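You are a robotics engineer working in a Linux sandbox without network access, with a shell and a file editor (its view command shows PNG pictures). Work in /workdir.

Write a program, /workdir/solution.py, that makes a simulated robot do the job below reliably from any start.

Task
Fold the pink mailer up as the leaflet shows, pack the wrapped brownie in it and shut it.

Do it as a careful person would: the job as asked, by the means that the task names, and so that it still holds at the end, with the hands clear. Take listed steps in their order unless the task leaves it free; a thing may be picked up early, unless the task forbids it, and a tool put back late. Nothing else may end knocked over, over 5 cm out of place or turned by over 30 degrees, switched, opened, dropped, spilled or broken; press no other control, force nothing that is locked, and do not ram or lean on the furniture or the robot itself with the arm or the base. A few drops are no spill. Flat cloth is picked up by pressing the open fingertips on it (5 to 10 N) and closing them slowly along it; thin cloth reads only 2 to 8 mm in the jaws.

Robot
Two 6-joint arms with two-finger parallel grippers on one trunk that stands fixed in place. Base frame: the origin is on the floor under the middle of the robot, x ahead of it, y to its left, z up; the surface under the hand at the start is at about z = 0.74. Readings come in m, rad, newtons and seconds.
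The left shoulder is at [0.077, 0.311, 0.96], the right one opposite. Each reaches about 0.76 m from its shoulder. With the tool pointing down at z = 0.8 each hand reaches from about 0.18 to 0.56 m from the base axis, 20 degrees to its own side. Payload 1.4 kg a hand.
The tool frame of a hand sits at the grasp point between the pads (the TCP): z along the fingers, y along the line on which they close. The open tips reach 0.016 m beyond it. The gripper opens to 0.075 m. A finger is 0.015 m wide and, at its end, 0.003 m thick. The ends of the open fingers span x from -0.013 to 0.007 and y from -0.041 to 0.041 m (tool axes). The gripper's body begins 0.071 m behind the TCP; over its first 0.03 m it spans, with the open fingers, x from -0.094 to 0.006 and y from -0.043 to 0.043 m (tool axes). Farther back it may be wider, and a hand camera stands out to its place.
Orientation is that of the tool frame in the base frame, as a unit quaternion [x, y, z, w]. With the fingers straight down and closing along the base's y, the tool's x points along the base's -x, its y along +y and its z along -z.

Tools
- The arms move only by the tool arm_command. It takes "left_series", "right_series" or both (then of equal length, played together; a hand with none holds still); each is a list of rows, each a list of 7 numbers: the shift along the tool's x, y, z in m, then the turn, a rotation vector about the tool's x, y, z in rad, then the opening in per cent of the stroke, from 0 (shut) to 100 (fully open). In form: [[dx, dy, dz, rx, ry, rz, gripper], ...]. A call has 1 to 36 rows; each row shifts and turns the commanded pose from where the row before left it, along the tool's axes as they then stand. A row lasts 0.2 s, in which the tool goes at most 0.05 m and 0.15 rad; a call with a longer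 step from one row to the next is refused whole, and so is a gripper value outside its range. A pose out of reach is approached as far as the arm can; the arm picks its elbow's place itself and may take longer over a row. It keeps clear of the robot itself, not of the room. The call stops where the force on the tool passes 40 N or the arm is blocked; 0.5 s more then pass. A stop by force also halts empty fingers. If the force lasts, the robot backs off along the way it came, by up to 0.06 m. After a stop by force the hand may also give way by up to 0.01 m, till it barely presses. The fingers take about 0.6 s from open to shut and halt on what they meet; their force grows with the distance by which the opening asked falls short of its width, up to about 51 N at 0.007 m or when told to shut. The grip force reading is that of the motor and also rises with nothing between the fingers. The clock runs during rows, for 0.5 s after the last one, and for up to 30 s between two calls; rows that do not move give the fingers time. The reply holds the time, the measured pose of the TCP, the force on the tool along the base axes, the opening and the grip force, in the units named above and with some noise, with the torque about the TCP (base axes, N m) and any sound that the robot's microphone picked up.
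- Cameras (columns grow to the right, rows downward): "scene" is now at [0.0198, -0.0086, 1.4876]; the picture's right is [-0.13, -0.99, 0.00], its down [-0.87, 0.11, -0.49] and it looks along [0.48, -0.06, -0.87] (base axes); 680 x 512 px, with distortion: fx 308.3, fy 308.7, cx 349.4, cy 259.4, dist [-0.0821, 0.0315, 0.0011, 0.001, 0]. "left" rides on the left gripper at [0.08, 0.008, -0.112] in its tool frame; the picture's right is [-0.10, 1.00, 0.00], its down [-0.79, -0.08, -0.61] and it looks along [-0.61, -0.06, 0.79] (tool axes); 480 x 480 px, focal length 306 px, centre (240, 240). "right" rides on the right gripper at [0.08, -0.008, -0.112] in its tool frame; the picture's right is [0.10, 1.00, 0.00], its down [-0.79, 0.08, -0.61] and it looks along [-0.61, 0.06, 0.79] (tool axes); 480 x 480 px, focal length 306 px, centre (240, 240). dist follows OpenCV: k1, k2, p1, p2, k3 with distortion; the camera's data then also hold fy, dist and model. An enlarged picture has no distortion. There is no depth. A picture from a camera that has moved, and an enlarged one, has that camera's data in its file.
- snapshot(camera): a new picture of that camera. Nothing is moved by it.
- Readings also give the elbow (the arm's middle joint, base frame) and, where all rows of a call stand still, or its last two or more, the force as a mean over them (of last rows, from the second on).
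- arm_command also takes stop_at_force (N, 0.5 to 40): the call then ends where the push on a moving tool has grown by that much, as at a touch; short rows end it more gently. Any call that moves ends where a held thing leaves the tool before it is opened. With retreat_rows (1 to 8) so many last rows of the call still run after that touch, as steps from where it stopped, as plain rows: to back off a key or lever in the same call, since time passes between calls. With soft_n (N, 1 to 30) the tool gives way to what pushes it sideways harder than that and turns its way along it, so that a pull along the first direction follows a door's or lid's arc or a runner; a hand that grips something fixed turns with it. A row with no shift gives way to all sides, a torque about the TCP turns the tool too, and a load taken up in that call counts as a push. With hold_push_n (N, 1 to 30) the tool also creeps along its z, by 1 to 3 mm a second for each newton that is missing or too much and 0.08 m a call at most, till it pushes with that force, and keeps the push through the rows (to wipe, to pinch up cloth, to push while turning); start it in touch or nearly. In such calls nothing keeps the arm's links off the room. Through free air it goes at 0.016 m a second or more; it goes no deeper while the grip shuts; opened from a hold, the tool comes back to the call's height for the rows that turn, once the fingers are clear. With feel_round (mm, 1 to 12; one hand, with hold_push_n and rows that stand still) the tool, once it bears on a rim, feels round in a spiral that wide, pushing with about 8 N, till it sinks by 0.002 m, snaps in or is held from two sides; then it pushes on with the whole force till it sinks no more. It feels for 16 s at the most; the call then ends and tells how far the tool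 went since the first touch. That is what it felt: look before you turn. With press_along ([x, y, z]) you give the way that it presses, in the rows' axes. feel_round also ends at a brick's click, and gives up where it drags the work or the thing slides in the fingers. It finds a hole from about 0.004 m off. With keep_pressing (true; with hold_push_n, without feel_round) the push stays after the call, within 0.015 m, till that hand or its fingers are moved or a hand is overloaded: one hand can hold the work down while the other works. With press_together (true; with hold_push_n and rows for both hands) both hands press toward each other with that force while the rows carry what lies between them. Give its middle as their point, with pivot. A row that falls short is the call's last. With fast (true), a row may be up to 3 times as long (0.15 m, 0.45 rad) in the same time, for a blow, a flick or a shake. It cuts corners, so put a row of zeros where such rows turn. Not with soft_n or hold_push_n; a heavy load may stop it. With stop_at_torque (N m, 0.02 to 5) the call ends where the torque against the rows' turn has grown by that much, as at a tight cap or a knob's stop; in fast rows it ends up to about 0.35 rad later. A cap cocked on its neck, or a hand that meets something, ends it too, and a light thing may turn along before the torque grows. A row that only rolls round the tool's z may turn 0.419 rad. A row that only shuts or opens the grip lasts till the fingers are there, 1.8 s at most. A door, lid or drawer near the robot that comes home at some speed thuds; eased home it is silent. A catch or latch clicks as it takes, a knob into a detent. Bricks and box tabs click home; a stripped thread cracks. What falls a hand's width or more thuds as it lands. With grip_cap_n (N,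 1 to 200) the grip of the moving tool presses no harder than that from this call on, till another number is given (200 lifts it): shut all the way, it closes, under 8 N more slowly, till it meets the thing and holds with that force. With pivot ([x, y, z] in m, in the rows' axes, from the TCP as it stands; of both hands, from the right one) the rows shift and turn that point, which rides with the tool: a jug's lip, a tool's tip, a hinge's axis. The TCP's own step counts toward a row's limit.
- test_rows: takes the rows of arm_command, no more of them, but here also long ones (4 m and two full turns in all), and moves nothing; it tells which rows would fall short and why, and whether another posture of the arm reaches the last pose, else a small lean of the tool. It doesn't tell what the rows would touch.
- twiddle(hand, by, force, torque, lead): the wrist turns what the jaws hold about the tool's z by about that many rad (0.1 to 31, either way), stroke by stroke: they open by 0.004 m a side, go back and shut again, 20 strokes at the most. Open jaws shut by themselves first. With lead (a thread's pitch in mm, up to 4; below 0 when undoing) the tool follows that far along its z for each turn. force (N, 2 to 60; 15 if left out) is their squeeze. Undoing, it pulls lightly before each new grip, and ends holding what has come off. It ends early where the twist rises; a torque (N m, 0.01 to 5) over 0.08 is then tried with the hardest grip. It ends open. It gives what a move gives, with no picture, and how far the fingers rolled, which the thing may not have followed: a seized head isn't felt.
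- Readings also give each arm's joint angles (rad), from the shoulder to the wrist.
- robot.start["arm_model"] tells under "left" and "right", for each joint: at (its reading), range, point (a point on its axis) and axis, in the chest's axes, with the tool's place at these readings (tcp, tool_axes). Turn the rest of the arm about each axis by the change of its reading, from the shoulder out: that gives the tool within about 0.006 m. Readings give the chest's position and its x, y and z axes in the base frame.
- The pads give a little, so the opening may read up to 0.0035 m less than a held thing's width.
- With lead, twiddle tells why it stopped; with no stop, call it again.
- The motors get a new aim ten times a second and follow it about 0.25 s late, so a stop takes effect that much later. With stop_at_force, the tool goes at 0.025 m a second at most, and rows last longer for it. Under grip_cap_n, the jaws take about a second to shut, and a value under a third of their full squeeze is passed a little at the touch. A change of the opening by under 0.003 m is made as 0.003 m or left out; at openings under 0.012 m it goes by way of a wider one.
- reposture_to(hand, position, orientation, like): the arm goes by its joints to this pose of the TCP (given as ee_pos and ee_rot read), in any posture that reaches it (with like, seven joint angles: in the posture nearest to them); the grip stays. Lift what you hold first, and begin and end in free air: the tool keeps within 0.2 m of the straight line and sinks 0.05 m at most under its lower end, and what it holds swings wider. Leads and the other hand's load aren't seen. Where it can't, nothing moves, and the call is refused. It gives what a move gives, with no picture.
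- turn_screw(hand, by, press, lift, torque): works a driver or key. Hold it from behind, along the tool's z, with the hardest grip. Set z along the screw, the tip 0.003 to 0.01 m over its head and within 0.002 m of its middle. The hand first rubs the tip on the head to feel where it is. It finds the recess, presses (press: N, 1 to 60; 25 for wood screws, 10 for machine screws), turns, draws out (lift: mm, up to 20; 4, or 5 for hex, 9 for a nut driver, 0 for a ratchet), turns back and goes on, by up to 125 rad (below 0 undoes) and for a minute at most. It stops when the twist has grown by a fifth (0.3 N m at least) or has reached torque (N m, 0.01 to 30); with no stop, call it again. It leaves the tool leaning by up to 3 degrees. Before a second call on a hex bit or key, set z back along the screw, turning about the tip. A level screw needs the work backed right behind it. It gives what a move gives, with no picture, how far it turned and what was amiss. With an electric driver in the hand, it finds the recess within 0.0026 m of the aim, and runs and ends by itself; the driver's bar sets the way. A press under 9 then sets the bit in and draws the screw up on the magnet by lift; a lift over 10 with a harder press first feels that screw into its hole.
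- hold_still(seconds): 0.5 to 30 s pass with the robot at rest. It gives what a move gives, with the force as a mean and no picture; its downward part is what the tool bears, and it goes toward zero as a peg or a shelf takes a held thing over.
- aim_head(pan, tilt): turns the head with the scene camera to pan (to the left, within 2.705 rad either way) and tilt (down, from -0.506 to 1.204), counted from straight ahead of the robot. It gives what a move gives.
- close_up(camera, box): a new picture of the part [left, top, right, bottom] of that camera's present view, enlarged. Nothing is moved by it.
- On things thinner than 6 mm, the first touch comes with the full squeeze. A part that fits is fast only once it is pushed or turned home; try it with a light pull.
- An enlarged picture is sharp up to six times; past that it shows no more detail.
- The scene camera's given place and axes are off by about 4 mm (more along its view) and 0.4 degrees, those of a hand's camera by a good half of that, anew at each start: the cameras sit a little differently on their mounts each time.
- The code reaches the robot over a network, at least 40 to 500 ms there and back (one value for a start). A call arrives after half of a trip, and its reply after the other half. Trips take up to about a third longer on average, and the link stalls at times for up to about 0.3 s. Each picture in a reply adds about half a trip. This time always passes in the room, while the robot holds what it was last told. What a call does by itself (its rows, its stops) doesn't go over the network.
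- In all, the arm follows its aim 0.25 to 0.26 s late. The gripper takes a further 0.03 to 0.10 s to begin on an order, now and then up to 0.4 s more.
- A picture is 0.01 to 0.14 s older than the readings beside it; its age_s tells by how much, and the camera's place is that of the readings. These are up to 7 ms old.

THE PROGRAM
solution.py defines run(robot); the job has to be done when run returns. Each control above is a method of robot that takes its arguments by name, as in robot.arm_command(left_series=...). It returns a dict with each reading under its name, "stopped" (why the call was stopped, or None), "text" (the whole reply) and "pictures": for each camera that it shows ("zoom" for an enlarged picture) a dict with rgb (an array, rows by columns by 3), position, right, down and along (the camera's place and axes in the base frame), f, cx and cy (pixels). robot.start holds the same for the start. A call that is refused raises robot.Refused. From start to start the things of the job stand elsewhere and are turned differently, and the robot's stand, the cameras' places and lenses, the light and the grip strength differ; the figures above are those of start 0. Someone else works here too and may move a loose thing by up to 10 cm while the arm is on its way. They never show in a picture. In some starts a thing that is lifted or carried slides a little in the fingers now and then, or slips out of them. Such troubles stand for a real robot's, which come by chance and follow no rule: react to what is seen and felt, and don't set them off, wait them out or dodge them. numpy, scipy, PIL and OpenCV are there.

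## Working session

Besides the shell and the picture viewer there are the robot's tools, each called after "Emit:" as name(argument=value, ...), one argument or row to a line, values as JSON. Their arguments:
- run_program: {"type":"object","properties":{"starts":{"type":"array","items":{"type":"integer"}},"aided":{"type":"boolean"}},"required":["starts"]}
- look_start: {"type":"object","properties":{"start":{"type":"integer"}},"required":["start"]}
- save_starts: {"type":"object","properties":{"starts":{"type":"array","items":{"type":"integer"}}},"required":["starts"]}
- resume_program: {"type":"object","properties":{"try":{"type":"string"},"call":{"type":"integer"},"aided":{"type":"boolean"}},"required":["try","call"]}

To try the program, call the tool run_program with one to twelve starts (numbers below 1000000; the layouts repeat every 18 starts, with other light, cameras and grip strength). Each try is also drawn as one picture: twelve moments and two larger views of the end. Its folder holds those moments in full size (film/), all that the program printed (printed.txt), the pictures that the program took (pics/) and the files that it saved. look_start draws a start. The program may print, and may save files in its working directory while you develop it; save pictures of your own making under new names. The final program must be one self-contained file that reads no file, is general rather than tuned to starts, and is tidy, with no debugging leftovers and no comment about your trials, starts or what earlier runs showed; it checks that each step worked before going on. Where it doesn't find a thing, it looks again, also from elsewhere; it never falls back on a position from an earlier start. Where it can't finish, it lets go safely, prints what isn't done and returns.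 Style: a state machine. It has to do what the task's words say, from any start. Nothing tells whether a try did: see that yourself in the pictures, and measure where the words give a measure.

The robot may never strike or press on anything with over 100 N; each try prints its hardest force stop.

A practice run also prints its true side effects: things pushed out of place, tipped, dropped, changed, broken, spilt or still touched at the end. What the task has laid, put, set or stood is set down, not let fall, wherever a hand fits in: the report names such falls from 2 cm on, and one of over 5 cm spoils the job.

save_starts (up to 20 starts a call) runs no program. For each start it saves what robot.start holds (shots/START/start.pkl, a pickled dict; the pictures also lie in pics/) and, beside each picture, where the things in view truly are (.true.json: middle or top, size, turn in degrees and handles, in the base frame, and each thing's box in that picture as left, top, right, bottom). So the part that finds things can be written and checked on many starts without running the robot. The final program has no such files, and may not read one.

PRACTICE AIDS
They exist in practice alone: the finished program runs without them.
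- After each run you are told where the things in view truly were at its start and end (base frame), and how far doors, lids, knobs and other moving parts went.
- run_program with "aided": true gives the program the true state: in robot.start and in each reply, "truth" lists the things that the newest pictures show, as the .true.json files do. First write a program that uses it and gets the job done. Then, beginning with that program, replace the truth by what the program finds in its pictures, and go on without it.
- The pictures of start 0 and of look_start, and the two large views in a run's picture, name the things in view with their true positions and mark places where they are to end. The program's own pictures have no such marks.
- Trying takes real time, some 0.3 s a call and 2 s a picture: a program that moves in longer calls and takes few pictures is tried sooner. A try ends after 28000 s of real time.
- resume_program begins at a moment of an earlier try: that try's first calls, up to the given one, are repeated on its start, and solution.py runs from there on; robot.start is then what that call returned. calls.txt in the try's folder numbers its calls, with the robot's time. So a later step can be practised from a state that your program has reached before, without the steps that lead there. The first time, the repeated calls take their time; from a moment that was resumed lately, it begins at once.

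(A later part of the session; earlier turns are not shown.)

```bash
cd /workdir; cat src/e_job.py
```

```text
# ------------------------------------------------------------ working on it
# Places on the mailer are in mm and are given for the right hand; the left hand gets their mirror image.
# A hand's lean is (out, near, spin) in degrees: its body leans out to its own side and near to the robot,
# and spin turns its camera from the robot's side to its own side.

SQUARE = -90 * DEG
FLAT_PLACE = np.array([0.33, 0, SQUARE])              # here the hands reach the flat lid
WORK_PLACE = np.array([0.39, 0, SQUARE])              # and here they have room in front of the front wall
# Place and lean of the hand for each calibration picture.
VIEWS = [((70, -20, 150), (10, 10, 0)), ((60, 20, 90), (0, 0, 70)), ((90, 30, 70), (45, 0, 0)), ((-10, 0, 90), (25, 0, 90)),
         ((120, 0, 90), (20, 0, -40)), ((30, -60, 80), (10, -15, 10)), ((40, -70, 110), (35, 35, -20)),
         ((110, -60, 70), (50, -10, 40)), ((20, 40, 100), (15, 30, 30)), ((0, -50, 70), (5, 0, 0))]
# Spots at which a finger can press on the flat blank.
PRESS_SPOTS = {name: [(u * MM, v * MM, CARD) for u in range(-190, 191, 10) for v in range(-100, 261, 10)
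                      if cv2.pointPolygonTest(np.float32(outline), (u, v), True) > 12] for name, (*_, outline) in PANELS.items()}
SLIDING = 0.38                                        # friction of the card on the table
GENTLE = 4                                            # N of grip that leave no dent in the brownie
WEIGHT = 1.0                                          # N, of the brownie
LOCKED, CURLED, RAISED, FLAT = (90, 81, 99), (48, 50, 48), (45, 8, 8), (0, 0, 0)      # the three creases of a side wall
SHUT, AJAR = {"lid": 90, "tuck": 90}, {"lid": 50, "tuck": 56}
ON_WALL, ON_LID = (38, 0, 90), (60, 0, 90)            # leans for pinching the front wall and the standing lid
SETBACKS = 10
ramp = np.interp


def leaning(arm, out, near, spin):
    return rot(X * arm.side * out * DEG) @ rot(-Y * near * DEG) @ rot(Z * arm.side * spin * DEG) @ facing(-Z, -X)


def edge_on(out, near):
    """This lean, spun so that the finger's end lies level: a corner of it would dig into the card."""
    return out, near, -np.arctan2(np.sin(near * DEG), np.tan(out * DEG)) / DEG


def on(name, point, angles):
    """Where a point of the flat blank goes when the creases are folded so."""
    return apply(fold(angles)[name], np.array(point) * MM) / MM


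def turned(name, direction, angles):
    return fold(angles)[name][:3, :3] @ np.array(direction, float)


def side(arm, angles):
    return {f"{arm.name} {crease}": angle for crease, angle in zip(("outer", "top", "inner"), angles)}


def backed(T, distance):
    return T @ pose(-Z * distance * MM)


class Bench:
    """The robot at the table, and the small skills that the job's steps are made of."""

    def __init__(self, robot):
        self.robot, self.hands, self.eyes = robot, Hands(robot), Eyes(robot)
        self.left, self.right = self.hands.both
        self.in_hand = None                           # the brownie's pose in the right hand

    @property
    def mailer(self):
        return self.eyes.mailer

    @property
    def walls_up(self):
        return min(self.mailer["back"], self.mailer["front"]) > 82.5

    def at(self, arm, point, lean, gap=0):
        """Pose with a finger's end at this point: the outer finger of this gap, or the inner one of a gap below 0."""
        place = pose(np.array(point) * [arm.side, 1, 1] * MM, rot(-Z * SQUARE) @ leaning(arm, *lean))
        return self.mailer.frame @ place @ pose(Y * arm.side * gap / 2 * MM)

    def along(self, arm, direction):
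        return self.mailer.frame[:3, :3] @ (np.array(direction, float) * [arm.side, 1, 1])

    def beside(self, arm, T, shift):
        """T, shifted in the mailer's axes, and swung to point as much more ahead as the wrist needs."""
        T = shifted(T, self.along(arm, shift) * MM)
        swung = (turn_about(T[:3, 3], -Z * arm.side * swing * DEG) @ T for swing in range(0, 31, 5))
        return next((S for S in swung if arm.solve(S) is not None), T)

    def lag(self, arm):
        """By how many mm the fingertips have fallen short of their goal."""
        return np.linalg.norm(arm.goal[:3, 3] - arm.tip[:3, 3]) / MM

    def go(self, arm, *steps):
        self.hands.move({arm: list(steps)})

    def glide(self, arm, *steps):
        self.hands.glide({arm: list(steps)})

    def place(self, arm, *steps):
        self.hands.place({arm: list(steps)})

    def leave(self, arm, shift):
        """Stop pushing and move off."""
        self.go(arm, Step(rows=2), Step(self.beside(arm, arm.goal, shift)))

    def let_go(self, arm, opening, distance=90):
        """Stop pushing, open, and draw back along the fingers."""
        self.go(arm, Step(arm.tip, rows=2))
        self.hands.grip(arm, opening)
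        self.go(arm, Step(backed(arm.goal, distance)))

    def park(self, *arms, out=0.33):
        """Move out sideways, then to where the hands hide nothing."""
        paths = {}
        for arm in arms:
            x, y, z = arm.goal[:3, 3]
            aside = pose([min(x, 0.45), -arm.side * max(-arm.side * y, 0.22), max(z, TABLE_Z + 0.13)], leaning(arm, 20, 15, 0))
            rest = pose([0.27, -out * arm.side, TABLE_Z + 0.19], leaning(arm, 0, 0, 0))
            paths[arm] = [Step(aside, 25), Step(rest, 35)] if z < TABLE_Z + 0.18 else [Step(rest, 35)]
        self.hands.move(paths)

    def look_for(self, what, find):
        """Look ahead, then with the head turned and the hands drawn aside, till find() has it."""
        for pan in (0, -0.35, 0.35, 0):
            self.eyes.face(pan)
            found = find()
            if pan:
                self.eyes.face()
            if found:
                return
            self.park(*self.hands.both, out=0.44 if pan <= 0 else 0.33)
        raise Trouble(f"the {what} is not to be seen")

    def hand_picture(self, arm):
        picture = Picture(self.robot.snapshot(camera=arm.name)["pictures"][arm.name], gripper=True)
        arm.refine(arm.q, picture.pose @ inv(arm.mount), 30)
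        picture.pose = arm.camera
        return picture

    def hold_down(self, arm, point, lean, force, above=60):
        """Press the flat card onto the table with shut fingers."""
        self.go(arm, Step(self.at(arm, (*point, above), lean), 30, 0))
        self.glide(arm, Step(self.at(arm, (*point, 11), lean), 15))
        self.go(arm, Step(self.at(arm, (*point, 3), lean), 4), Step(push=-force * Z, rows=2))
        require(self.eyes.measure({"back": self.mailer["back"]}) < 0.018, "the mailer is not where it was")

    def pinch(self, arm, point, lean, opening):
        """Take a standing panel between the fingers."""
        target = self.at(arm, point, lean)
        self.go(arm, Step(backed(target, 85), 25, opening))
        self.glide(arm, Step(target, 15))
        self.hands.grip(arm, 0)
        require(arm.gap > 1.2, "the fingers missed the card")

    def calibrate(self, arms, views):
        """Learn the arms' errors from their own cameras' views of the flat blank; tells whether it lay still."""
        middle = on_table([np.clip(self.mailer.x[0], 0.34, 0.4), np.clip(self.mailer.x[1], -0.05, 0.1), SQUARE])
        before = {arm: arm.terms for arm in arms}
        for arm in arms:
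            seen, ends = [], ([], [])
            for point, lean in views:
                target = pose(apply(middle, np.array(point) * [arm.side, 1, 1] * MM), leaning(arm, *lean))
                if not arm.reaches(target):
                    continue
                self.glide(arm, Step(target, 25, OPEN), Step())
                picture = self.hand_picture(arm)
                camera = self.mailer.locate_camera(picture, 0.01, 0.1, (40, 30, 20, 14, 8, 5, 3, 3))
                if camera is not None and np.linalg.norm(camera[:3, 3] - picture.pose[:3, 3]) < 0.035:
                    seen.append((arm.q, arm.way, camera))
                    arm.calibrate(seen)
                for found, corner in zip(ends, TIP_CORNERS):
                    found.append(finger_end(picture, picture.pixels(apply(inv(arm.mount), corner))))
            arm.find_tips(picture, [[end for end in found if end is not None] for found in ends])
            arm.known = len(seen) if seen and arm.calibrate(seen) < 0.002 else 0
            self.park(arm)
        if self.eyes.measure() > 0.002:
            for arm in arms:
                arm.terms, arm.known = before[arm], 0
                arm.goal = arm.tip
        return all(arm.known >= 0.6 * len(views) for arm in arms)

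    def short_of_leaflet(self, x):
        """This place for the flat blank, or as much nearer the robot as keeps its lid off what stands behind."""
        room, edge = self.eyes.table.room(), RIM[RIM_PANEL == NAMES.index("tuck")]
        places = [x - X * back for back in np.arange(0, 0.06, 0.003)]
        return next((p for p in places if room(apply(on_table(p), edge)) > 0.006), places[-1])

    def drag_to(self, target):
        """Slide and turn the blank, stage by stage, under a finger of each hand."""
        for _ in range(10):
            miss = target - self.mailer.x
            miss[2] = (miss[2] + np.pi) % (2 * np.pi) - np.pi
            if (np.abs(miss) < [0.009, 0.015, 5.5 * DEG]).all():
                return
            goal = self.mailer.x + miss / max(1, abs(miss[2]) / (28 * DEG), np.linalg.norm(miss[:2]) / 0.16)
            self.drag(self.short_of_leaflet(goal) if self.mailer["back"] < 30 else goal)
            self.eyes.measure()
        raise Trouble("the blank does not follow the fingers")

    def drag(self, goal, force=12):
        def pressing(arm, point):
            lean = ramp(-point[1] * arm.side, [0.14, 0.38], [42, 12]), ramp(point[0], [0.28, 0.34, 0.5], [-12, 0, 20])
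            return pose(point, leaning(arm, *edge_on(*lean)))

        start, end, half = (on_table(x) for x in (self.mailer.x, goal, (self.mailer.x + goal) / 2))
        moves = fold(self.mailer.angles)
        spots = np.array([spot for name, spots in PRESS_SPOTS.items() if moves[name][2, 2] > 0.99 for spot in spots])
        strokes = {}
        for arm in self.hands.both:
            ideal = [np.clip(half[0, 3] - 0.01, 0.31, 0.42), min(half[1, 3] - 0.145 * arm.side, 0.36), TABLE_Z]
            for spot in sorted(spots, key=lambda spot: np.linalg.norm(apply(half, spot) - ideal)):
                strokes[arm] = [pressing(arm, apply(frame, spot)) for frame in (start, end)]
                if all(arm.reaches(T) and T[0, 3] > 0.285 for T in strokes[arm]):
                    break
            else:
                raise Trouble("the blank is out of reach")
        self.hands.move({arm: [Step(backed(a, 70), 30, 0)] for arm, (a, _) in strokes.items()})
        self.hands.glide({arm: [Step(shifted(a, 0.01 * Z), 15)] for arm, (a, _) in strokes.items()})
        self.hands.move({arm: [Step(a, 4), Step(push=-force * Z, rows=2)] for arm, (a, _) in strokes.items()})
        rows = int(max(np.linalg.norm(b[:3, 3] - a[:3, 3]) for a, b in strokes.values()) / 0.008) + 1
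        paths = {}
        for arm, (a, b) in strokes.items():
            way = unit(b[:3, 3] - a[:3, 3] + 1e-9)
            pull, b = force * (SLIDING * way - Z), shifted(b, 0.004 * way)
            paths[arm] = [Step(push=pull, rows=2), Step(b, 8, push=pull, rows=rows), Step(push=-force * Z, rows=2),
                          Step(rows=2), Step(backed(b, 70))]
        self.hands.move(paths)
        self.mailer.x = np.array(goal)

    def scoop(self, arm, name, edge, lift):
        """Push an open finger against a flat flap's edge, and bend the flap up with this force till it stays up."""
        flap, own = "right " + name, f"{arm.name} {name}"
        lean = 10, ramp(self.mailer.x[0] + edge[1] * MM, [0.47, 0.52], [0, 8]), 0

        def on_edge(angle, shift=(0, 0, 0)):
            return self.at(arm, on(flap, (*edge, 0.5), {flap: angle}) + shift, lean, OPEN)

        def push(angle, inward, upward):
            return self.along(arm, turned(flap, (-inward, 0, upward), {flap: angle}))

        for force in 5 + 1.3 * lift + np.array([0, 1.5, 0.5, 2.5, 1.5]):
            if self.mailer[own] > 9:
                break
            now = max(self.mailer[own], 0)
            down = ramp(now, [1, 3], [-2, 0])
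            self.go(arm, Step(on_edge(now, (7, 0, 45)), 30, OPEN))
            self.place(arm, Step(on_edge(now, (6, 0, 6.5)), 12))
            self.go(arm, Step(on_edge(now, (6, 0, -0.5)), 3, push=down * Z, rows=3),
                    Step(on_edge(now, (-2, 0, -0.5)), 3, push=push(now, 2, down)),
                    Step(on_edge(now), 3, push=push(now, force, 0.75 * down), rows=3))
            self.go(arm, *[Step(on_edge(t), 10, push=push(t, force * ramp(t, [15, 40], [1, 0.6]), ramp(t, [0, 15], [0, lift])))
                           for t in np.linspace(now, 45, 7)[1:]])
            self.go(arm, Step(rows=2), Step(self.beside(arm, arm.goal, (20, 0, 12)), 10),
                    Step(self.at(arm, (edge[0] + 90, min(edge[1], 140), 80), (20, 15, 0), OPEN)))
            self.eyes.measure({own: 16})
        require(self.mailer[own] > 9, f"the {name} does not come up")

    def fold_ears(self, arm):
        for which in ("front", "back"):
            self.fold_ear(arm, which)

    def fold_ear(self, arm, which):
        """Fold an ear in, and so much farther that it springs back to about square."""
        name, ear = f"{arm.name} {which} ear", f"right {which} ear"

        def step(angle, force):
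            angles = {"front": 90, "back": self.mailer["back"], ear: angle}
            if which == "back":
                lean = [ramp(angle, [90, 135], ends) for ends in ((45, 15), (30, 45), (0, 30))]
            else:
                lean = ramp(angle, [130, 165], [60, 65]), 3, 0
            point = on(ear, (123, 78 if which == "back" else -78, ramp(angle, [90, 165], [-4, -1])), angles)
            return Step(self.at(arm, point, lean), 12, 0, self.along(arm, turned(ear, (0, 0, force), angles)))

        for force in (1.1, 2, 3):
            if self.mailer[name] > 76:
                break
            first = min(self.mailer[name], 70) - 22
            near = self.beside(arm, step(first, 0).pose, (50, 0, 25))
            self.go(arm, Step(self.beside(arm, near, (20, -40 if which == "back" else 0, 15)), 25, 0), Step(near))
            self.glide(arm, step(first, 0))
            self.go(arm, *[step(angle, force) for angle in np.r_[np.linspace(first, 90, 9)[1:], np.linspace(90, 165, 7)[1:]]])
            self.go(arm, *[step(angle, max(0, angle - 90) / 70) for angle in np.linspace(165, 70, 7)[1:]])
            self.leave(arm, (70, 0, 30))
            self.eyes.measure({"back": self.mailer["back"], f"{arm.name} front ear": 88, name: 88})
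        require(self.mailer[name] > 76, f"the {name} does not stay in")

    def get_under_side(self, arm, holder):
        """Tilt the box with the holding hand, so that shut fingers get under the flat side flap."""
        name, lean, level = arm.name + " outer", (57, 15, 0), holder.goal
        self.go(arm, Step(self.at(arm, (235, -25, 40), lean), 25, 0))
        self.glide(arm, Step(self.at(arm, (228, -35, 4), lean), 10))
        tilt = turn_about(apply(self.mailer.frame, [-0.088 * arm.side, 0, 0]), -self.mailer.frame[:3, 1] * arm.side * 7 * DEG)
        self.go(holder, Step(rows=2), Step(shifted(tilt @ level, 0.003 * Z), 4, rows=4), Step(rows=2))
        self.go(arm, Step(self.at(arm, (185, -25, 4), lean), 8))
        self.go(holder, Step(level, 4, rows=4), Step(push=-5 * Z, rows=2))
        self.eyes.measure({"back": 90, "front": 89, name: max(self.mailer[name], 8)})
        require(self.walls_up and holder.gap > 1.2, "the walls have slipped from the hand")
        require(self.mailer[name] > 3, "the side flap did not come up")

    def roll_side(self, arm, holder):
        """Raise a side wall and roll its inner half over the ears, between the open fingers."""
        def step(outer, over):
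            top = ramp(over, [0, 26, 113, 159, 180], [0, 13, 99, 99, 70])
            angles = {"right outer": outer, "right top": top, "right inner": over - top}
            point = on("right inner", (ramp(over, [30, 90], [185, 199]), -5, -1.5), angles)
            reach = point - on("right outer", (123.8, -5, -0.7), angles)      # from where the other finger bears
            out, gap = min(60, np.arctan2(reach[2], -reach[0]) / DEG), np.linalg.norm(reach)
            if over < 60:
                out, gap = ramp(outer, [0, 45], [57, 60]), ramp(outer + over, [40, 110], [0, 58])
            if out < -4:
                out, gap = -4, (60 - point[2]) * 0.07 - reach[0]
            point[2] = max(point[2], 4)
            push = turned("right inner", (0, 0, ramp(over, [10, 25, 90, 150, 165], [1.2, 3, 2.2, 2.2, 0])), angles)
            push = push * [ramp(over, [90, 115], [1, 0]), 1, 1] - Z * ramp(over, [105, 120, 150, 162], [0, 3, 3, 0])
            return Step(self.at(arm, point, (out, ramp(outer, [0, 60], [15, 30]), 0), -gap), 8, gap, self.along(arm, push))

        outer, top, inner = (self.mailer[name] for name in side(arm, LOCKED))
        if outer < 20:
            outer = curl = 0
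            self.get_under_side(arm, holder)
        else:
            outer, curl = outer - 12, max(top + inner - 15, 0)
            entry = step(outer, curl)
            self.go(arm, Step(backed(entry.pose, 70), 25, entry.grip))
            self.glide(arm, Step(entry.pose, 10))
        self.go(arm, *[step(t, max(curl, min(8, t / 2))) for t in np.linspace(outer, 90, 10)],
                *[step(90, over) for over in range(20, 91, 10) if over > curl])
        self.go(arm, *[step(90, max(over, curl)) for over in range(100, 151, 10)])
        require(self.lag(arm) < 22, "the side wall does not roll over")
        self.go(arm, *[step(90, over) for over in (156, 162, 168, 174, 180, 180)])

    def lock_side(self, arm):
        """Pinch the rolled wall lightly and draw it down, till its tabs click into the floor."""
        before, lean = self.hands.clicks, (0, 35, 0)
        for squeeze, push in ((5.5, 16), (4, 14), (8, 20), (3, 12), (6.5, 18)):
            lift = 4 * Z if arm.tip[2, 3] < TABLE_Z + 0.02 else 0 * Z
            self.go(arm, Step(self.at(arm, (85, 2, 25), lean), 6, min(arm.grip, 17), lift, 2), Step(rows=2))
            self.hands.grip(arm, 0, 10)
            require(5 < arm.gap < 16, "the side wall is not between the fingers")
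            self.hands.grip(arm, 0, squeeze)
            self.go(arm, Step(push=-push * Z, rows=3), Step(push=-push * Z, rows=2))
            self.go(arm, Step(arm.tip, rows=2))
            if self.hands.clicks > before:
                self.mailer.angles.update(side(arm, LOCKED))
                return
            self.hands.grip(arm, arm.gap + 5)
        raise Trouble("the tabs did not click")

    def take_brownie(self, tilts):
        """Grip it gently, the hand tilted along it by one of these angles; returns its pose in the hand."""
        arm, place = self.right, on_table(self.eyes.brownie)
        for tilt, turn in itertools.product(tilts, (0, np.pi)):
            lying = place @ pose(R=rot(Z * turn))
            grasp = lying @ pose([-0.004, 0, 0.011], facing(-Z, -X) @ rot(-Y * tilt * DEG))
            if arm.reaches(grasp) and arm.reaches(backed(grasp, 70)):
                break
        else:
            raise Trouble("the brownie is out of reach")
        self.glide(arm, Step(backed(grasp, 70), 25, OPEN), Step())
        score, x = match_brownie(self.hand_picture(arm), self.eyes.brownie, 0.12, 0.002, self.eyes.brownie[2] + np.arange(-24, 25, 4) * DEG)
        log("HOVER", score, (x - self.eyes.brownie) * [1000, 1000, 1 / DEG])
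        self.place(arm, Step(backed(grasp, 40), 15))
        self.glide(arm, Step(grasp, 10))
        self.hands.grip(arm, 38, GENTLE)
        require(self.holds_brownie, "the fingers missed the brownie")
        self.in_hand, arm.load = inv(grasp) @ lying, WEIGHT

    @property
    def holds_brownie(self):
        return self.right.grip == 38 and 47 < self.right.gap < 58

    def set_brownie(self, x, height):
        """Carry it at this height to x and set it down."""
        arm = self.right
        ends = [on_table(x + Z * turn) @ inv(self.in_hand) for turn in (0, np.pi)]
        end = min(ends, key=lambda T: (not arm.reaches(T), np.linalg.norm(gap6(arm.goal, T)[3:])))
        self.go(arm, Step(shifted(arm.goal, Z * (end[2, 3] + height - arm.goal[2, 3])), 8), Step(shifted(end, Z * height), 15))
        require(self.holds_brownie, "the brownie slipped")
        self.place(arm, Step(shifted(end, 0.004 * Z), 8))
        self.go(arm, Step(end, 3), Step(rows=2))
        self.hands.grip(arm, OPEN, GENTLE)
        self.go(arm, Step(backed(end, 70), 15))
        self.hands.grip(arm, OPEN)

    def bear_on(self, arm, step, stages, force, most, others=lambda value: {}, within=2.5):
        """Follow step(value, force) stage by stage, bearing on the card as hard as it needs; returns that force."""
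        for values in stages:
            self.hands.move({arm: [step(value, force) for value in values], **others(values[-1])})
            direction = unit(step(values[-1], 2).push - step(values[-1], 1).push)
            while True:
                behind = (arm.goal[:3, 3] - arm.tip[:3, 3]) @ direction
                more = 0.7 * arm.stiffness(direction) * behind
                if behind < within * MM or force == most:
                    force = float(np.clip(force + more, 0.5, most))
                    break
                force = min(force + max(more, 0.8), most)
                self.go(arm, *[step(values[-1], force)] * 2)
            require(behind < 0.015, "the card does not give way")
        return force

    def on_tuck(self, arm, lid, tuck, push, gap=None):
        """The near finger on the tuck and the far one behind the lid; push is along the tuck and onto it."""
        angles, lean = {"back": 90, "lid": lid, "tuck": tuck}, (42, ramp(tuck, [0, 112], [0, -6]), 90)
        point = on("tuck", (-15, ramp(tuck, [20, 70], [268, 259]), -ramp(tuck, [0, 60, 90, 110], [7, 4.5, 4, 3])), angles)
        if gap is None:
            normal, across = turned("lid", -Z, angles), rot(-Z * SQUARE) @ leaning(self.right, *lean) @ -Y
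            gap = (normal @ (on("lid", (0, 200, 0), angles) - point) + 3) / (normal @ across)
        return Step(self.at(arm, point, lean, -gap), 8, gap, self.along(arm, turned("tuck", (0, *push), angles)))

    def lid_at(self, lid):
        return self.mailer.frame @ fold({"back": 90, "lid": lid})["lid"]

    def on_lid(self, arm, lid, near, gap, force):
        """The far finger on the lid, near its front edge."""
        point = on("lid", (-15, 192, -3.5), {"back": 90, "lid": lid})
        return Step(self.at(arm, point, (42, near, 90), gap), 6, gap, force * self.lid_at(lid)[:3, 2])

    def squeeze_wing(self, arm):
        """Fold a wing right over onto the lid, so that it springs back to a little past square."""
        def step(angle):
            angles = {"back": 90, "right wing": angle}
            point = on("right wing", (ramp(angle, [90, 150], [116, 110]), 170, 0), angles) + Y * ramp(angle, [0, 70, 110], [4, 2.5, 0])
            gap = max(ramp(angle, [110, 140], [70, 58.5]) - point[1], 4)
            push = turned("right wing", (0, 0, ramp(angle, [0, 12], [0, 2.1])), angles)
            push *= ramp(angle, [140, 165], [1, 0]), ramp(angle, [110, 135], [1, 0]), 1
            return Step(self.at(arm, point, (ramp(angle, [60, 150], [60, 77]), 0, 90), -gap), 8, gap, self.along(arm, push))

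        self.go(arm, Step(self.at(arm, (150, 60, 135), ON_LID), grip=8), Step(self.at(arm, (145, 72, 130), ON_LID)))
        self.glide(arm, step(-12))
        self.go(arm, *map(step, np.linspace(0, 90, 10)))
        self.go(arm, *map(step, np.linspace(100, 165, 8)))
        self.hands.grip(arm, 0)
        require(4 < arm.gap < 12, f"the {arm.name} wing is not between the fingers")
        self.mailer.angles[arm.name + " wing"] = 172

    def release_wing(self, arm):
        self.hands.grip(arm, 12)
        self.go(arm, Step(self.at(arm, (46, 60, 114), (75, 0, 90), 66), 8, 66), Step(self.at(arm, (100, 62, 122), (68, 0, 90), 66), 12),
                Step(self.at(arm, (150, 58, 130), ON_LID, 66)))
        self.mailer.angles[arm.name + " wing"] = 103
```

```bash
cd /workdir; cat src/f_states.py
```

```text
# --------------------------------------------------------------- the states

class Job(Bench):
    """The state machine. Each state does one step, checks it, and returns the next state."""

    def __init__(self, robot):
        super().__init__(robot)
        self.state, self.failed, self.setbacks = self.find_things, None, 0
        self.spot = None                              # where the brownie waits
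        self.packed = False

    def run(self):
        while self.state:
            self.advance()

    def advance(self):
        try:
            self.state = self.state()
        except (Trouble, self.robot.Refused) as trouble:
            print(f"{self.state.__name__}: {trouble}")
            self.failed, self.setbacks = self.state.__name__, self.setbacks + 1
            self.state = self.recover if self.setbacks < SETBACKS else self.give_up if self.setbacks < SETBACKS + 2 else None

    def find_things(self):
        self.park(*self.hands.both)
        self.look_for("mailer", self.eyes.find_mailer)
        self.eyes.measure()
        self.eyes.true_up()
        self.look_for("brownie", self.eyes.find_brownie)
        self.eyes.map_table()
        return self.clear_brownie

    def brownie_spot(self):
        """A place for the brownie that is clear of the blank's way and of the hands' work: its own, if that will do."""
        goal = self.short_of_leaflet(FLAT_PLACE) if self.mailer["back"] < 30 else WORK_PLACE
        way = [shape for t in np.linspace(0, 1, 9) for shape in outlines(on_table(self.mailer.x + t * (goal - self.mailer.x)), self.mailer.angles)]
        room = self.eyes.table.room(way)
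        spots = [np.array([x, y, SQUARE]) for x in np.arange(0.5, 0.551, 0.01) for y in np.arange(-0.36, -0.179, 0.01)]

        def cost(x):
            corners = block(on_table(x), 0.1, 0.06, 0)
            return 5 * max(0, 0.03 - room(corners)) + np.linalg.norm(x[:2] - (0.52, -0.205))

        corners = block(on_table(self.eyes.brownie), *BROWNIE)
        if corners[:, 0].min() > 0.468 and corners[:, 1].max() < -0.135 and room(corners) > 0.008:
            return self.eyes.brownie
        return min(spots, key=cost)

    def clear_brownie(self):
        self.look_for("brownie", self.eyes.find_brownie)
        self.spot = self.brownie_spot()
        if self.spot is self.eyes.brownie:
            return self.square_up
        if not self.right.known:
            require(self.calibrate([self.right], VIEWS[:5]), "the right hand's camera did not agree with the scene")
            return self.clear_brownie
        self.take_brownie((0, 12, -15, -28))
        self.set_brownie(self.spot, 0.012)
        self.park(self.right)
        require(self.eyes.brownie_near(self.spot), "the brownie is not where it was put")
        self.eyes.measure()
        return self.square_up

    def square_up(self):
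        if self.mailer["back"] > 22:
            return self.raise_back if self.mailer["back"] < 60 else self.bend_front
        self.drag_to(self.short_of_leaflet(FLAT_PLACE))
        if min(self.left.known, self.right.known) < 6:
            self.park(*self.hands.both)
            self.eyes.measure()
            require(self.calibrate(self.hands.both, VIEWS), "the hands' cameras did not agree with the scene")
        return self.lift_wing

    def lift_wing(self):
        """Bend the left wing up, to get a finger under the lid."""
        if self.mailer["left wing"] > 9:
            return self.lift_lid
        self.hold_down(self.right, (50, 172), (12, 14, 0), 22)
        self.scoop(self.left, "wing", (126, 174), 3.8)
        self.leave(self.right, (20, -20, 40))
        return self.lift_lid

    def lift_lid(self):
        """Slide an open finger under the wing and the lid, and bend the back wall so that it stays off the table."""
        arm, holder, lean = self.left, self.right, (70, 0, 0)

        def step(angle, force):
            angles = {"back": angle}
            point = on("lid", (60, ramp(angle, [0, 70], [175, 150]), -2), angles)
            return Step(self.at(arm, np.maximum(point, (-999, -999, 3)), lean, OPEN), 10, OPEN,
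                        self.along(arm, turned("lid", (0, 0, force), angles)))

        self.hold_down(holder, (45, -20), (35, ramp(self.mailer.x[0], [0.29, 0.34], [10, 25]), 90), 22, 45)
        self.go(arm, Step(self.at(arm, (150, 175, 30), lean, OPEN), grip=OPEN))
        self.place(arm, Step(self.at(arm, (136, 175, 3.5), lean, OPEN), 10))
        self.go(arm, Step(self.at(arm, (100, 175, 3), lean, OPEN), 6, push=self.along(arm, -X)),
                Step(step(0, 0).pose, 4, push=self.along(arm, -2.5 * X)))
        self.go(arm, *[step(angle, 2.5) for angle in np.linspace(0, 72, 13)[1:]],
                *[step(angle, max(0, angle - 35) / 25) for angle in np.linspace(72, 18, 7)[1:]])
        self.leave(arm, (100, -20, 5))
        self.leave(holder, (0, 0, 30))
        self.eyes.measure({"back": 33})
        require(self.mailer["back"] > 22, "the lid did not come up")
        return self.raise_back

    def raise_back(self):
        """Swing the back wall so far over that it springs back to nearly upright."""
        arm, holder = self.left, self.right

        def step(angle, share=1.0):
            angles = {"back": angle, "lid": share * ramp(angle, [100, 125], [5, 0])}
            point = on("lid", (ramp(angle, [30, 120], [62, 50]), ramp(angle, [0, 90, 130], [168, 150, 104]), -4), angles)
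            lean = ramp(angle, [0, 15, 50, 110], [57, 68, 72, 50]), ramp(angle, [90, 120], [0, -5]), 0
            downward = ramp(angle, [50, 90, 150, 160], [0, 0.5, 0.55, 0.5])     # this keeps the blank from sliding
            push = turned("lid", (0, -downward, 1), angles) * share * ramp(angle, [100, 130, 140, 160], [1.3, 3.1, 3.8, 21])
            return Step(self.at(arm, point, lean), 12, 0, self.along(arm, push))

        self.hold_down(holder, (128, -15), (48, 0, 0), 19, 33)
        now = self.mailer["back"]
        entry = step(max(now - 14, 12), 0)
        self.go(arm, Step(self.beside(arm, entry.pose, (100, -25, 0)), 25, 0))
        self.glide(arm, entry)
        self.go(arm, *[step(angle, ramp(angle - now, [0, 30], [0, 1])) for angle in np.linspace(now - 7, 140, 22)[1:]])
        self.go(arm, *map(step, (147, 147, 153, 153, 160, 160, 160, 160)))
        self.go(arm, *[step(angle, ramp(angle, [75, 115], [0, 1])) for angle in np.linspace(160, 62, 18)[1:]])
        self.leave(arm, (110, 0, 0))
        self.leave(holder, (30, 0, 50))
        self.go(arm, Step(self.at(arm, (200, 0, 100), (45, 0, 0)), 30))
        self.eyes.measure({"back": 84, "left back ear": -18, "right back ear": -18})
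        require(self.mailer["back"] > 70, "the back wall does not stay up")
        return self.bend_front

    def bend_front(self):
        """Get a finger under the front wall by way of its ear, and bend the wall so that it stays off the table."""
        arm, holder, lean = self.right, self.left, (65, 0, 0)
        self.drag_to(WORK_PLACE)
        self.hold_down(holder, (30, -18), (45, 0, 90), 22)
        if self.mailer["front"] > 18:
            return self.raise_front

        def step(angle, share=1.0):
            point = np.maximum(on("front", (70, -106, -2), {"front": angle}), (-999, -999, 3))
            push = turned("front", (0, 0, share * ramp(angle, [0, 10], [0, 6.5])), {"front": angle})
            lean = ramp(angle, [0, 15, 60], [65, 68, 62]), 0, ramp(angle, [15, 60], [0, -20])
            return Step(self.at(arm, point, lean, OPEN), 8, OPEN, self.along(arm, push))

        self.scoop(arm, "front ear", (137.4, -80), 1.1)
        self.go(arm, Step(self.at(arm, (158, -95, 30), lean, OPEN), grip=OPEN))
        self.place(arm, Step(self.at(arm, (146, -95, 4), lean, OPEN), 10))
        self.go(arm, Step(self.at(arm, (92, -106, 3), lean, OPEN), 6, push=self.along(arm, -X)))
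        self.go(arm, Step(self.at(arm, (72, -106, 3), lean, OPEN), 4, push=self.along(arm, -4 * X)))
        self.go(arm, *map(step, np.linspace(0, 30, 7)[1:]))
        self.go(arm, *map(step, np.linspace(30, 62, 6)[1:]))
        self.go(arm, *[step(angle, max(0, angle - 30) / 32) for angle in np.linspace(62, 20, 5)[1:]])
        self.leave(arm, (90, 0, 25))
        self.eyes.measure({"front": 27, "right front ear": 17})
        require(self.mailer["front"] > 18, "the front wall does not stay off the table")
        return self.raise_front

    def raise_front(self):
        """Close the right hand on the front wall, so that it holds it upright."""
        arm = self.right

        def step(angle):
            u, v, w = on("front", (44, -114.5, 0), {"front": angle})
            gap = np.clip(-v - 45, 0, OPEN) if angle < 90 else 7
            return Step(self.at(arm, (u, v - 2 * (angle == 90), max(w - 26, 7)), ON_WALL, -gap), 8, gap,
                        self.along(arm, Y * ramp(angle, [15, 30, 70, 90], [0, 4, 3, 0])))

        first = np.clip(self.mailer["front"] - 15, 15, 45)
        entry = self.beside(arm, step(first).pose, (0, -7, 0))
        self.hands.move({arm: [Step(self.beside(arm, entry, (60, 0, 70)), 25, OPEN)], self.left: [Step(push=-16 * Z, rows=2)]})
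        self.glide(arm, Step(entry, 8, step(first).grip))
        self.go(arm, *map(step, np.linspace(first, 60, 7)))
        self.go(arm, *map(step, (70, 80, 90)), Step(rows=2))
        self.hands.grip(arm, 0)
        self.go(arm, Step(push=-6 * Z, rows=2))
        require(1.2 < arm.gap < 5, "the front wall is not between the fingers")
        self.leave(self.left, (70, 0, 70))
        self.go(self.left, Step(self.at(self.left, (190, -30, 80), (50, 0, 30)), 25))
        self.eyes.measure({"back": self.mailer["back"], "front": 89})
        require(self.mailer["front"] > 78, "the front wall is not upright")
        return self.fold_left_ears

    def fold_left_ears(self):
        """Fold them in, and take the front wall over from the right hand."""
        self.fold_ears(self.left)
        self.pinch(self.left, (40, -56.5, 32), ON_WALL, 36)
        self.go(self.left, Step(push=-6 * Z, rows=2))
        self.let_go(self.right, 30)
        self.go(self.right, Step(self.at(self.right, (190, -40, 100), (50, 0, 30)), 25))
        self.eyes.measure({"back": self.mailer["back"], "front": 89})
        require(self.mailer["front"] > 78, "the front wall is not upright")
        return self.fold_right_ears

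    def fold_right_ears(self):
        self.fold_ears(self.right)
        return self.hold_ears

    def hold_ears(self):
        """Draw the back wall upright by its ear, and pinch the tips of both right ears: that holds both walls."""
        arm, ear = self.right, "right back ear"

        def on_ear(spot, angle, force=0):
            """The fingers at the spot of the ear that lies at (v, w) when the wall is upright."""
            angles = {"back": angle, ear: 90}
            point = on(ear, (141.7 - spot[0], 55 + spot[1], 1.5), angles)
            return Step(self.at(arm, point, (0, 42 - (90 - angle) * 0.6, 0)), 6, push=self.along(arm, (0, -0.4 * force, -force)))

        now = self.mailer["back"]
        above = backed(on_ear((22, 30), now).pose, 60)
        self.go(arm, Step(self.beside(arm, above, (50, 0, 10)), 25, 38), Step(above))
        self.glide(arm, Step(on_ear((22, 30), now).pose, 15))
        self.hands.grip(arm, 0, 4)
        require(arm.gap > 1.2, "the fingers missed the back ear")
        self.go(arm, *[on_ear((22, 30), angle, 1.5) for angle in np.linspace(now, 94, 5)[1:]])
        self.go(arm, Step(arm.tip, rows=2))
        for v in (7, 4, 9, 5):
            self.hands.grip(arm, 19)
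            self.eyes.measure({"back": 83, "front": 89})
            self.place(arm, on_ear((v, 17), self.mailer["back"]))
            self.hands.grip(arm, 0, 6)
            self.bear_on(arm, lambda angle, force: on_ear((v, 17), angle, force), [(88, 88)], 2.5, 12, within=1.3)
            self.hands.grip(arm, 0)
            self.go(arm, Step(arm.tip, push=-4 * Z, rows=2))
            self.go(self.left, Step(self.left.tip, rows=2))
            self.hands.grip(self.left, 16)
            self.eyes.measure({"back": 88, "front": 88})
            if min(self.mailer["back"], self.mailer["front"]) > 85 and arm.squeeze > 20:
                break
            self.hands.grip(self.left, 0)
            self.go(self.left, Step(self.at(self.left, (40, -56.5, 32), ON_WALL), 4, push=-6 * Z, rows=2))
        else:
            raise Trouble("the pinched ears do not hold the walls upright")
        self.let_go(self.left, 30)
        self.go(self.left, Step(self.at(self.left, (190, -40, 100), (40, 20, 20)), 25))
        self.eyes.measure({name: self.mailer[name] for name in ("back", "front", "left wing")})
        require(self.walls_up, "the walls have slipped from the hand")
        return self.fold_left_side

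    def fold_left_side(self):
        """Bend the wing back out of the way; roll the side wall, lock it, and keep hold of it."""
        arm, lean = self.left, (35, 35, 0)
        if self.mailer["left wing"] > 3:
            self.go(arm, Step(self.at(arm, (130, 0, 130), lean), 25, 0), Step(self.at(arm, (116, 40, 122), lean)),
                    Step(self.at(arm, (114, 88, 120), lean), 8, push=self.along(arm, 2 * Y)))
            self.go(arm, Step(self.at(arm, (130, 30, 122), lean), 15), Step(self.at(arm, (190, 0, 90), lean), 25))
            self.mailer.angles["left wing"] = -2
        self.roll_side(arm, self.right)
        self.lock_side(arm)
        self.hands.grip(arm, 0)
        self.go(arm, Step(push=-5 * Z, rows=2))
        self.let_go(self.right, 26)
        return self.fold_right_side

    def fold_right_side(self):
        arm = self.right
        if self.left.grip or self.left.gap < 5:
            self.pinch(self.left, (85, 5, 22), (0, 38, 0), 30)
            self.go(self.left, Step(push=-5 * Z, rows=2))
        self.go(arm, Step(self.at(arm, (190, -20, 110), (35, 35, 0)), 25))
        self.eyes.measure({name: self.mailer[name] for name in ("right front ear", "right back ear")})
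        if self.mailer["right outer"] < 20:
            self.fold_ears(arm)
        self.roll_side(arm, self.left)
        self.lock_side(arm)
        for arm in self.hands.both:
            self.let_go(arm, 24, 80)
            self.go(arm, Step(self.at(arm, (200, -30, 130), (30, 15, 60)), 25))
        self.eyes.measure({"left outer": 90, "right outer": 90})
        require(min(self.mailer["left outer"], self.mailer["right outer"]) > 80, "a side wall has sprung open")
        return self.pack

    def slide_back(self):
        """If the box has strayed, take it by a side wall and slide it to where the work is done."""
        if (np.abs(self.mailer.x - WORK_PLACE) > [0.022, 0.03, 9 * DEG]).any():
            arm = self.left if self.mailer.x[1] > 0 else self.right
            self.pinch(arm, (85, -10, 40), (0, ramp(self.mailer.x[0], [0.3, 0.38], [15, 35]), 0), 34)
            self.go(arm, Step(on_table(WORK_PLACE) @ inv(self.mailer.frame) @ arm.goal, 8, push=-Z), Step(rows=2))
            self.let_go(arm, 24, 70)
            self.park(arm)
            self.mailer.x = WORK_PLACE.copy()
            self.eyes.measure()

    def brownie_inside(self):
        return (np.abs(apply(inv(self.mailer.frame), np.r_[self.eyes.brownie[:2], TABLE_Z])[:2]) < (0.04, 0.035)).all()

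    def pack(self):
        """Set the brownie on the box's floor."""
        arm, lean = self.right, (12, 18, 90)
        self.slide_back()
        self.park(arm)
        self.look_for("brownie", self.eyes.find_brownie)
        if not self.brownie_inside():
            self.take_brownie((12,))
            self.go(arm, Step(shifted(arm.goal, 0.015 * Z), 10), Step(self.at(arm, (215, -10, 35), lean), 15))
            self.eyes.measure()
            require(self.holds_brownie, "the brownie slipped")
            self.go(arm, Step(self.at(arm, (170, -15, 95), lean)), Step(self.at(arm, (4, -8, 92), lean)))
            require(self.holds_brownie, "the brownie slipped")
            self.place(arm, Step(self.at(arm, (4, 13, 26), lean), 10))
            self.go(arm, Step(self.at(arm, (4, 14, 22), lean), 3, rows=2))
            self.hands.grip(arm, 59, GENTLE)
            self.go(arm, Step(self.at(arm, (4, -8, 92), lean), 15), Step(self.at(arm, (170, -30, 120), (20, 10, 90)), 25))
            self.hands.grip(arm, 59)
            self.eyes.measure()
            require(self.eyes.brownie_near(self.mailer.x) and self.brownie_inside(), "the brownie is not in the box")
        self.packed = True
        return self.fold_wings

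    def fold_wings(self):
        left, right = self.hands.both
        flat = self.mailer["left wing"] < 45
        self.go(left, Step(self.at(left, (170, 0, 140), (45, 0, 90)), 25, 38))
        if flat:
            self.pinch(left, (50, 56.5, 115), ON_LID, 38)
        else:
            self.squeeze_wing(left)
        self.go(right, Step(self.at(right, (170, 0, 140), (45, 0, 90)), 25, 8))
        self.eyes.measure()
        self.squeeze_wing(right)
        if flat:
            self.hands.grip(left, 9)
            self.go(left, Step(self.at(left, (140, 57, 135), ON_LID)))
            self.squeeze_wing(left)
        self.release_wing(right)
        self.eyes.measure({"right wing": 103})
        require(self.mailer["right wing"] > 88, "the wing does not stay in")
        return self.shut_lid

    def shut_lid(self):
        """Fold the tuck over, and swing the lid down by it, so that it enters behind the front wall."""
        arm, holder, lean = self.right, self.left, (55, -2, 0)
        entry = self.on_tuck(arm, 0, -15, (0, 0), 30)
        self.go(arm, Step(self.at(arm, (150, 60, 190), (50, 3, 90)), 25, 30), Step(self.beside(arm, entry.pose, (120, 0, -10))))
        self.glide(arm, entry)
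        self.bear_on(arm, lambda t, force: self.on_tuck(arm, 0, t, (0, force * min(1, t / 12)), None if t > 85 else 30 + t / 8.5),
                     [(0, 8, 16, 24), (32, 40, 48), (56, 64, 72), (80, 88, 96), (104, 112)], 4, 16,
                     lambda t: {holder: [Step(push=self.along(holder, 3 * max(0, np.cos(t * DEG)) * Y), rows=3)]})
        require(self.lag(arm) < 18, "the tuck did not fold")
        self.release_wing(holder)
        self.mailer.angles["tuck"] = 114
        self.eyes.measure()
        self.go(holder, Step(self.at(holder, (150, 85, 100), (55, 0, 45)), grip=0), Step(self.at(holder, (110, 90, 40), lean)),
                Step(self.at(holder, (10, 76, 12), lean)))
        self.place(holder, Step(self.at(holder, (10, 64.5, 6), lean), 6))
        self.go(holder, Step(self.at(holder, (10, 64.5, 2), lean), 3, push=-10 * Z, rows=3))
        self.eyes.measure()
        self.bear_on(arm, lambda lid, force: self.on_tuck(arm, lid, 114, (force, 4.5)), [(5, 10, 15), (20, 24, 27)], 3, 6, within=5)
        self.hands.grip(arm, 0, 7)
        require(25 < arm.gap < 52, "the lid and its tuck are not between the fingers")
        held = inv(self.lid_at(27)) @ arm.tip

        def swing(lid, force):
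            return Step(self.lid_at(lid) @ held, 6, push=self.lid_at(lid)[:3, :3] @ (0, -4, force))

        self.go(arm, *[swing(27, 1.5)] * 2)
        force = self.bear_on(arm, swing, [(32, 37, 42, 47, 52), (57, 62), (66, 70)], 1.5, 6, within=4)
        require(self.lag(arm) < 14 and arm.gap > 18, "the tuck did not go in")
        arm.grip = arm.gap
        self.go(arm, self.on_lid(arm, 73, 25, 50, force), self.on_lid(arm, 76, 5, 60, min(force, 4)))
        self.hands.grip(arm, 60)
        self.go(arm, self.on_lid(arm, 90, 5, 60, 6), self.on_lid(arm, 90, 5, 60, 12), Step(push=-12 * Z, rows=3))
        self.leave(arm, (30, 0, 70))
        self.leave(holder, (90, 30, 40))
        return self.check_shut

    def check_shut(self):
        self.park(*self.hands.both)
        self.eyes.measure(SHUT, AJAR)
        require(self.mailer["lid"] > 86, "the lid is not shut")
        print("The brownie is packed and the mailer is shut.")

    def free_hands(self, *arms):
        """Set down what is held, let go, and get clear."""
        for arm in self.hands.both:
            arm.goal, arm.push = arm.tip, np.zeros(3)
        if self.holds_brownie:
            self.set_brownie(self.spot, max(0.012, self.right.goal[2, 3] - TABLE_Z))
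        for arm in arms:
            if arm.goal[2, 3] < TABLE_Z + 0.25 and abs(arm.goal[1, 3] - self.mailer.x[1]) < 0.27:
                self.let_go(arm, min(arm.gap + 16, OPEN) if arm.gap > 1.2 else 0, 80)
            self.park(arm)

    def recover(self):
        """Let go, see how far the job has got, and take it up from there."""
        def sides(arm, **others):
            return [{**side(arm, shape), **others} for shape in (FLAT, RAISED, CURLED, LOCKED)]

        def standing(*names):
            return {name: self.mailer[name] for name in names}

        left, right = self.hands.both
        if self.failed == "fold_left_side" and self.mailer["left outer"] < 85 and 1.2 < right.gap < 5:
            self.free_hands(left)
            self.go(right, Step(push=-4 * Z, rows=2))
            self.eyes.measure(*sides(left, front=88, back=88))
            require(self.walls_up and self.mailer["left outer"] < 80, "the side cannot be rolled again as it is")
            return self.fold_left_side
        self.free_hands(left, right)
        if self.eyes.table is None:
            return self.find_things
        if self.packed:
            wings = {name: min(self.mailer[name], 103) for name in ("left wing", "right wing")}
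            self.eyes.measure({**wings, "lid": 0, "tuck": min(self.mailer["tuck"], 56)}, SHUT, AJAR)
            return self.check_shut if self.mailer["lid"] > 86 else self.reopen_lid if self.mailer["lid"] > 8 else self.fold_wings
        if self.mailer["left outer"] > 85:
            self.eyes.measure(*sides(right))
            return self.pack if self.mailer["right outer"] > 80 else self.fold_right_side
        walls = {"back": min(self.mailer["back"], 80), "front": min(self.mailer["front"], 50), **standing("left wing")}
        self.eyes.measure(*(sides(left, **walls) if self.walls_up else [walls, {**walls, "back": 80}]))
        if self.mailer["left outer"] > 80:
            return self.fold_right_side
        self.eyes.measure(standing(*(name for name in NAMES if "ear" in name)))
        return self.clear_brownie

    def reopen_lid(self):
        raise Trouble("the lid is ajar")

    def give_up(self):
        undone = ["fold the mailer up"] * (self.mailer["right outer"] < 80) + ["pack the brownie"] * (not self.packed) + ["shut the mailer"]
        print("Not done: " + ", ".join(undone) + ".")
        self.free_hands(*self.hands.both)


def run(robot):
    Job(robot).run()
```

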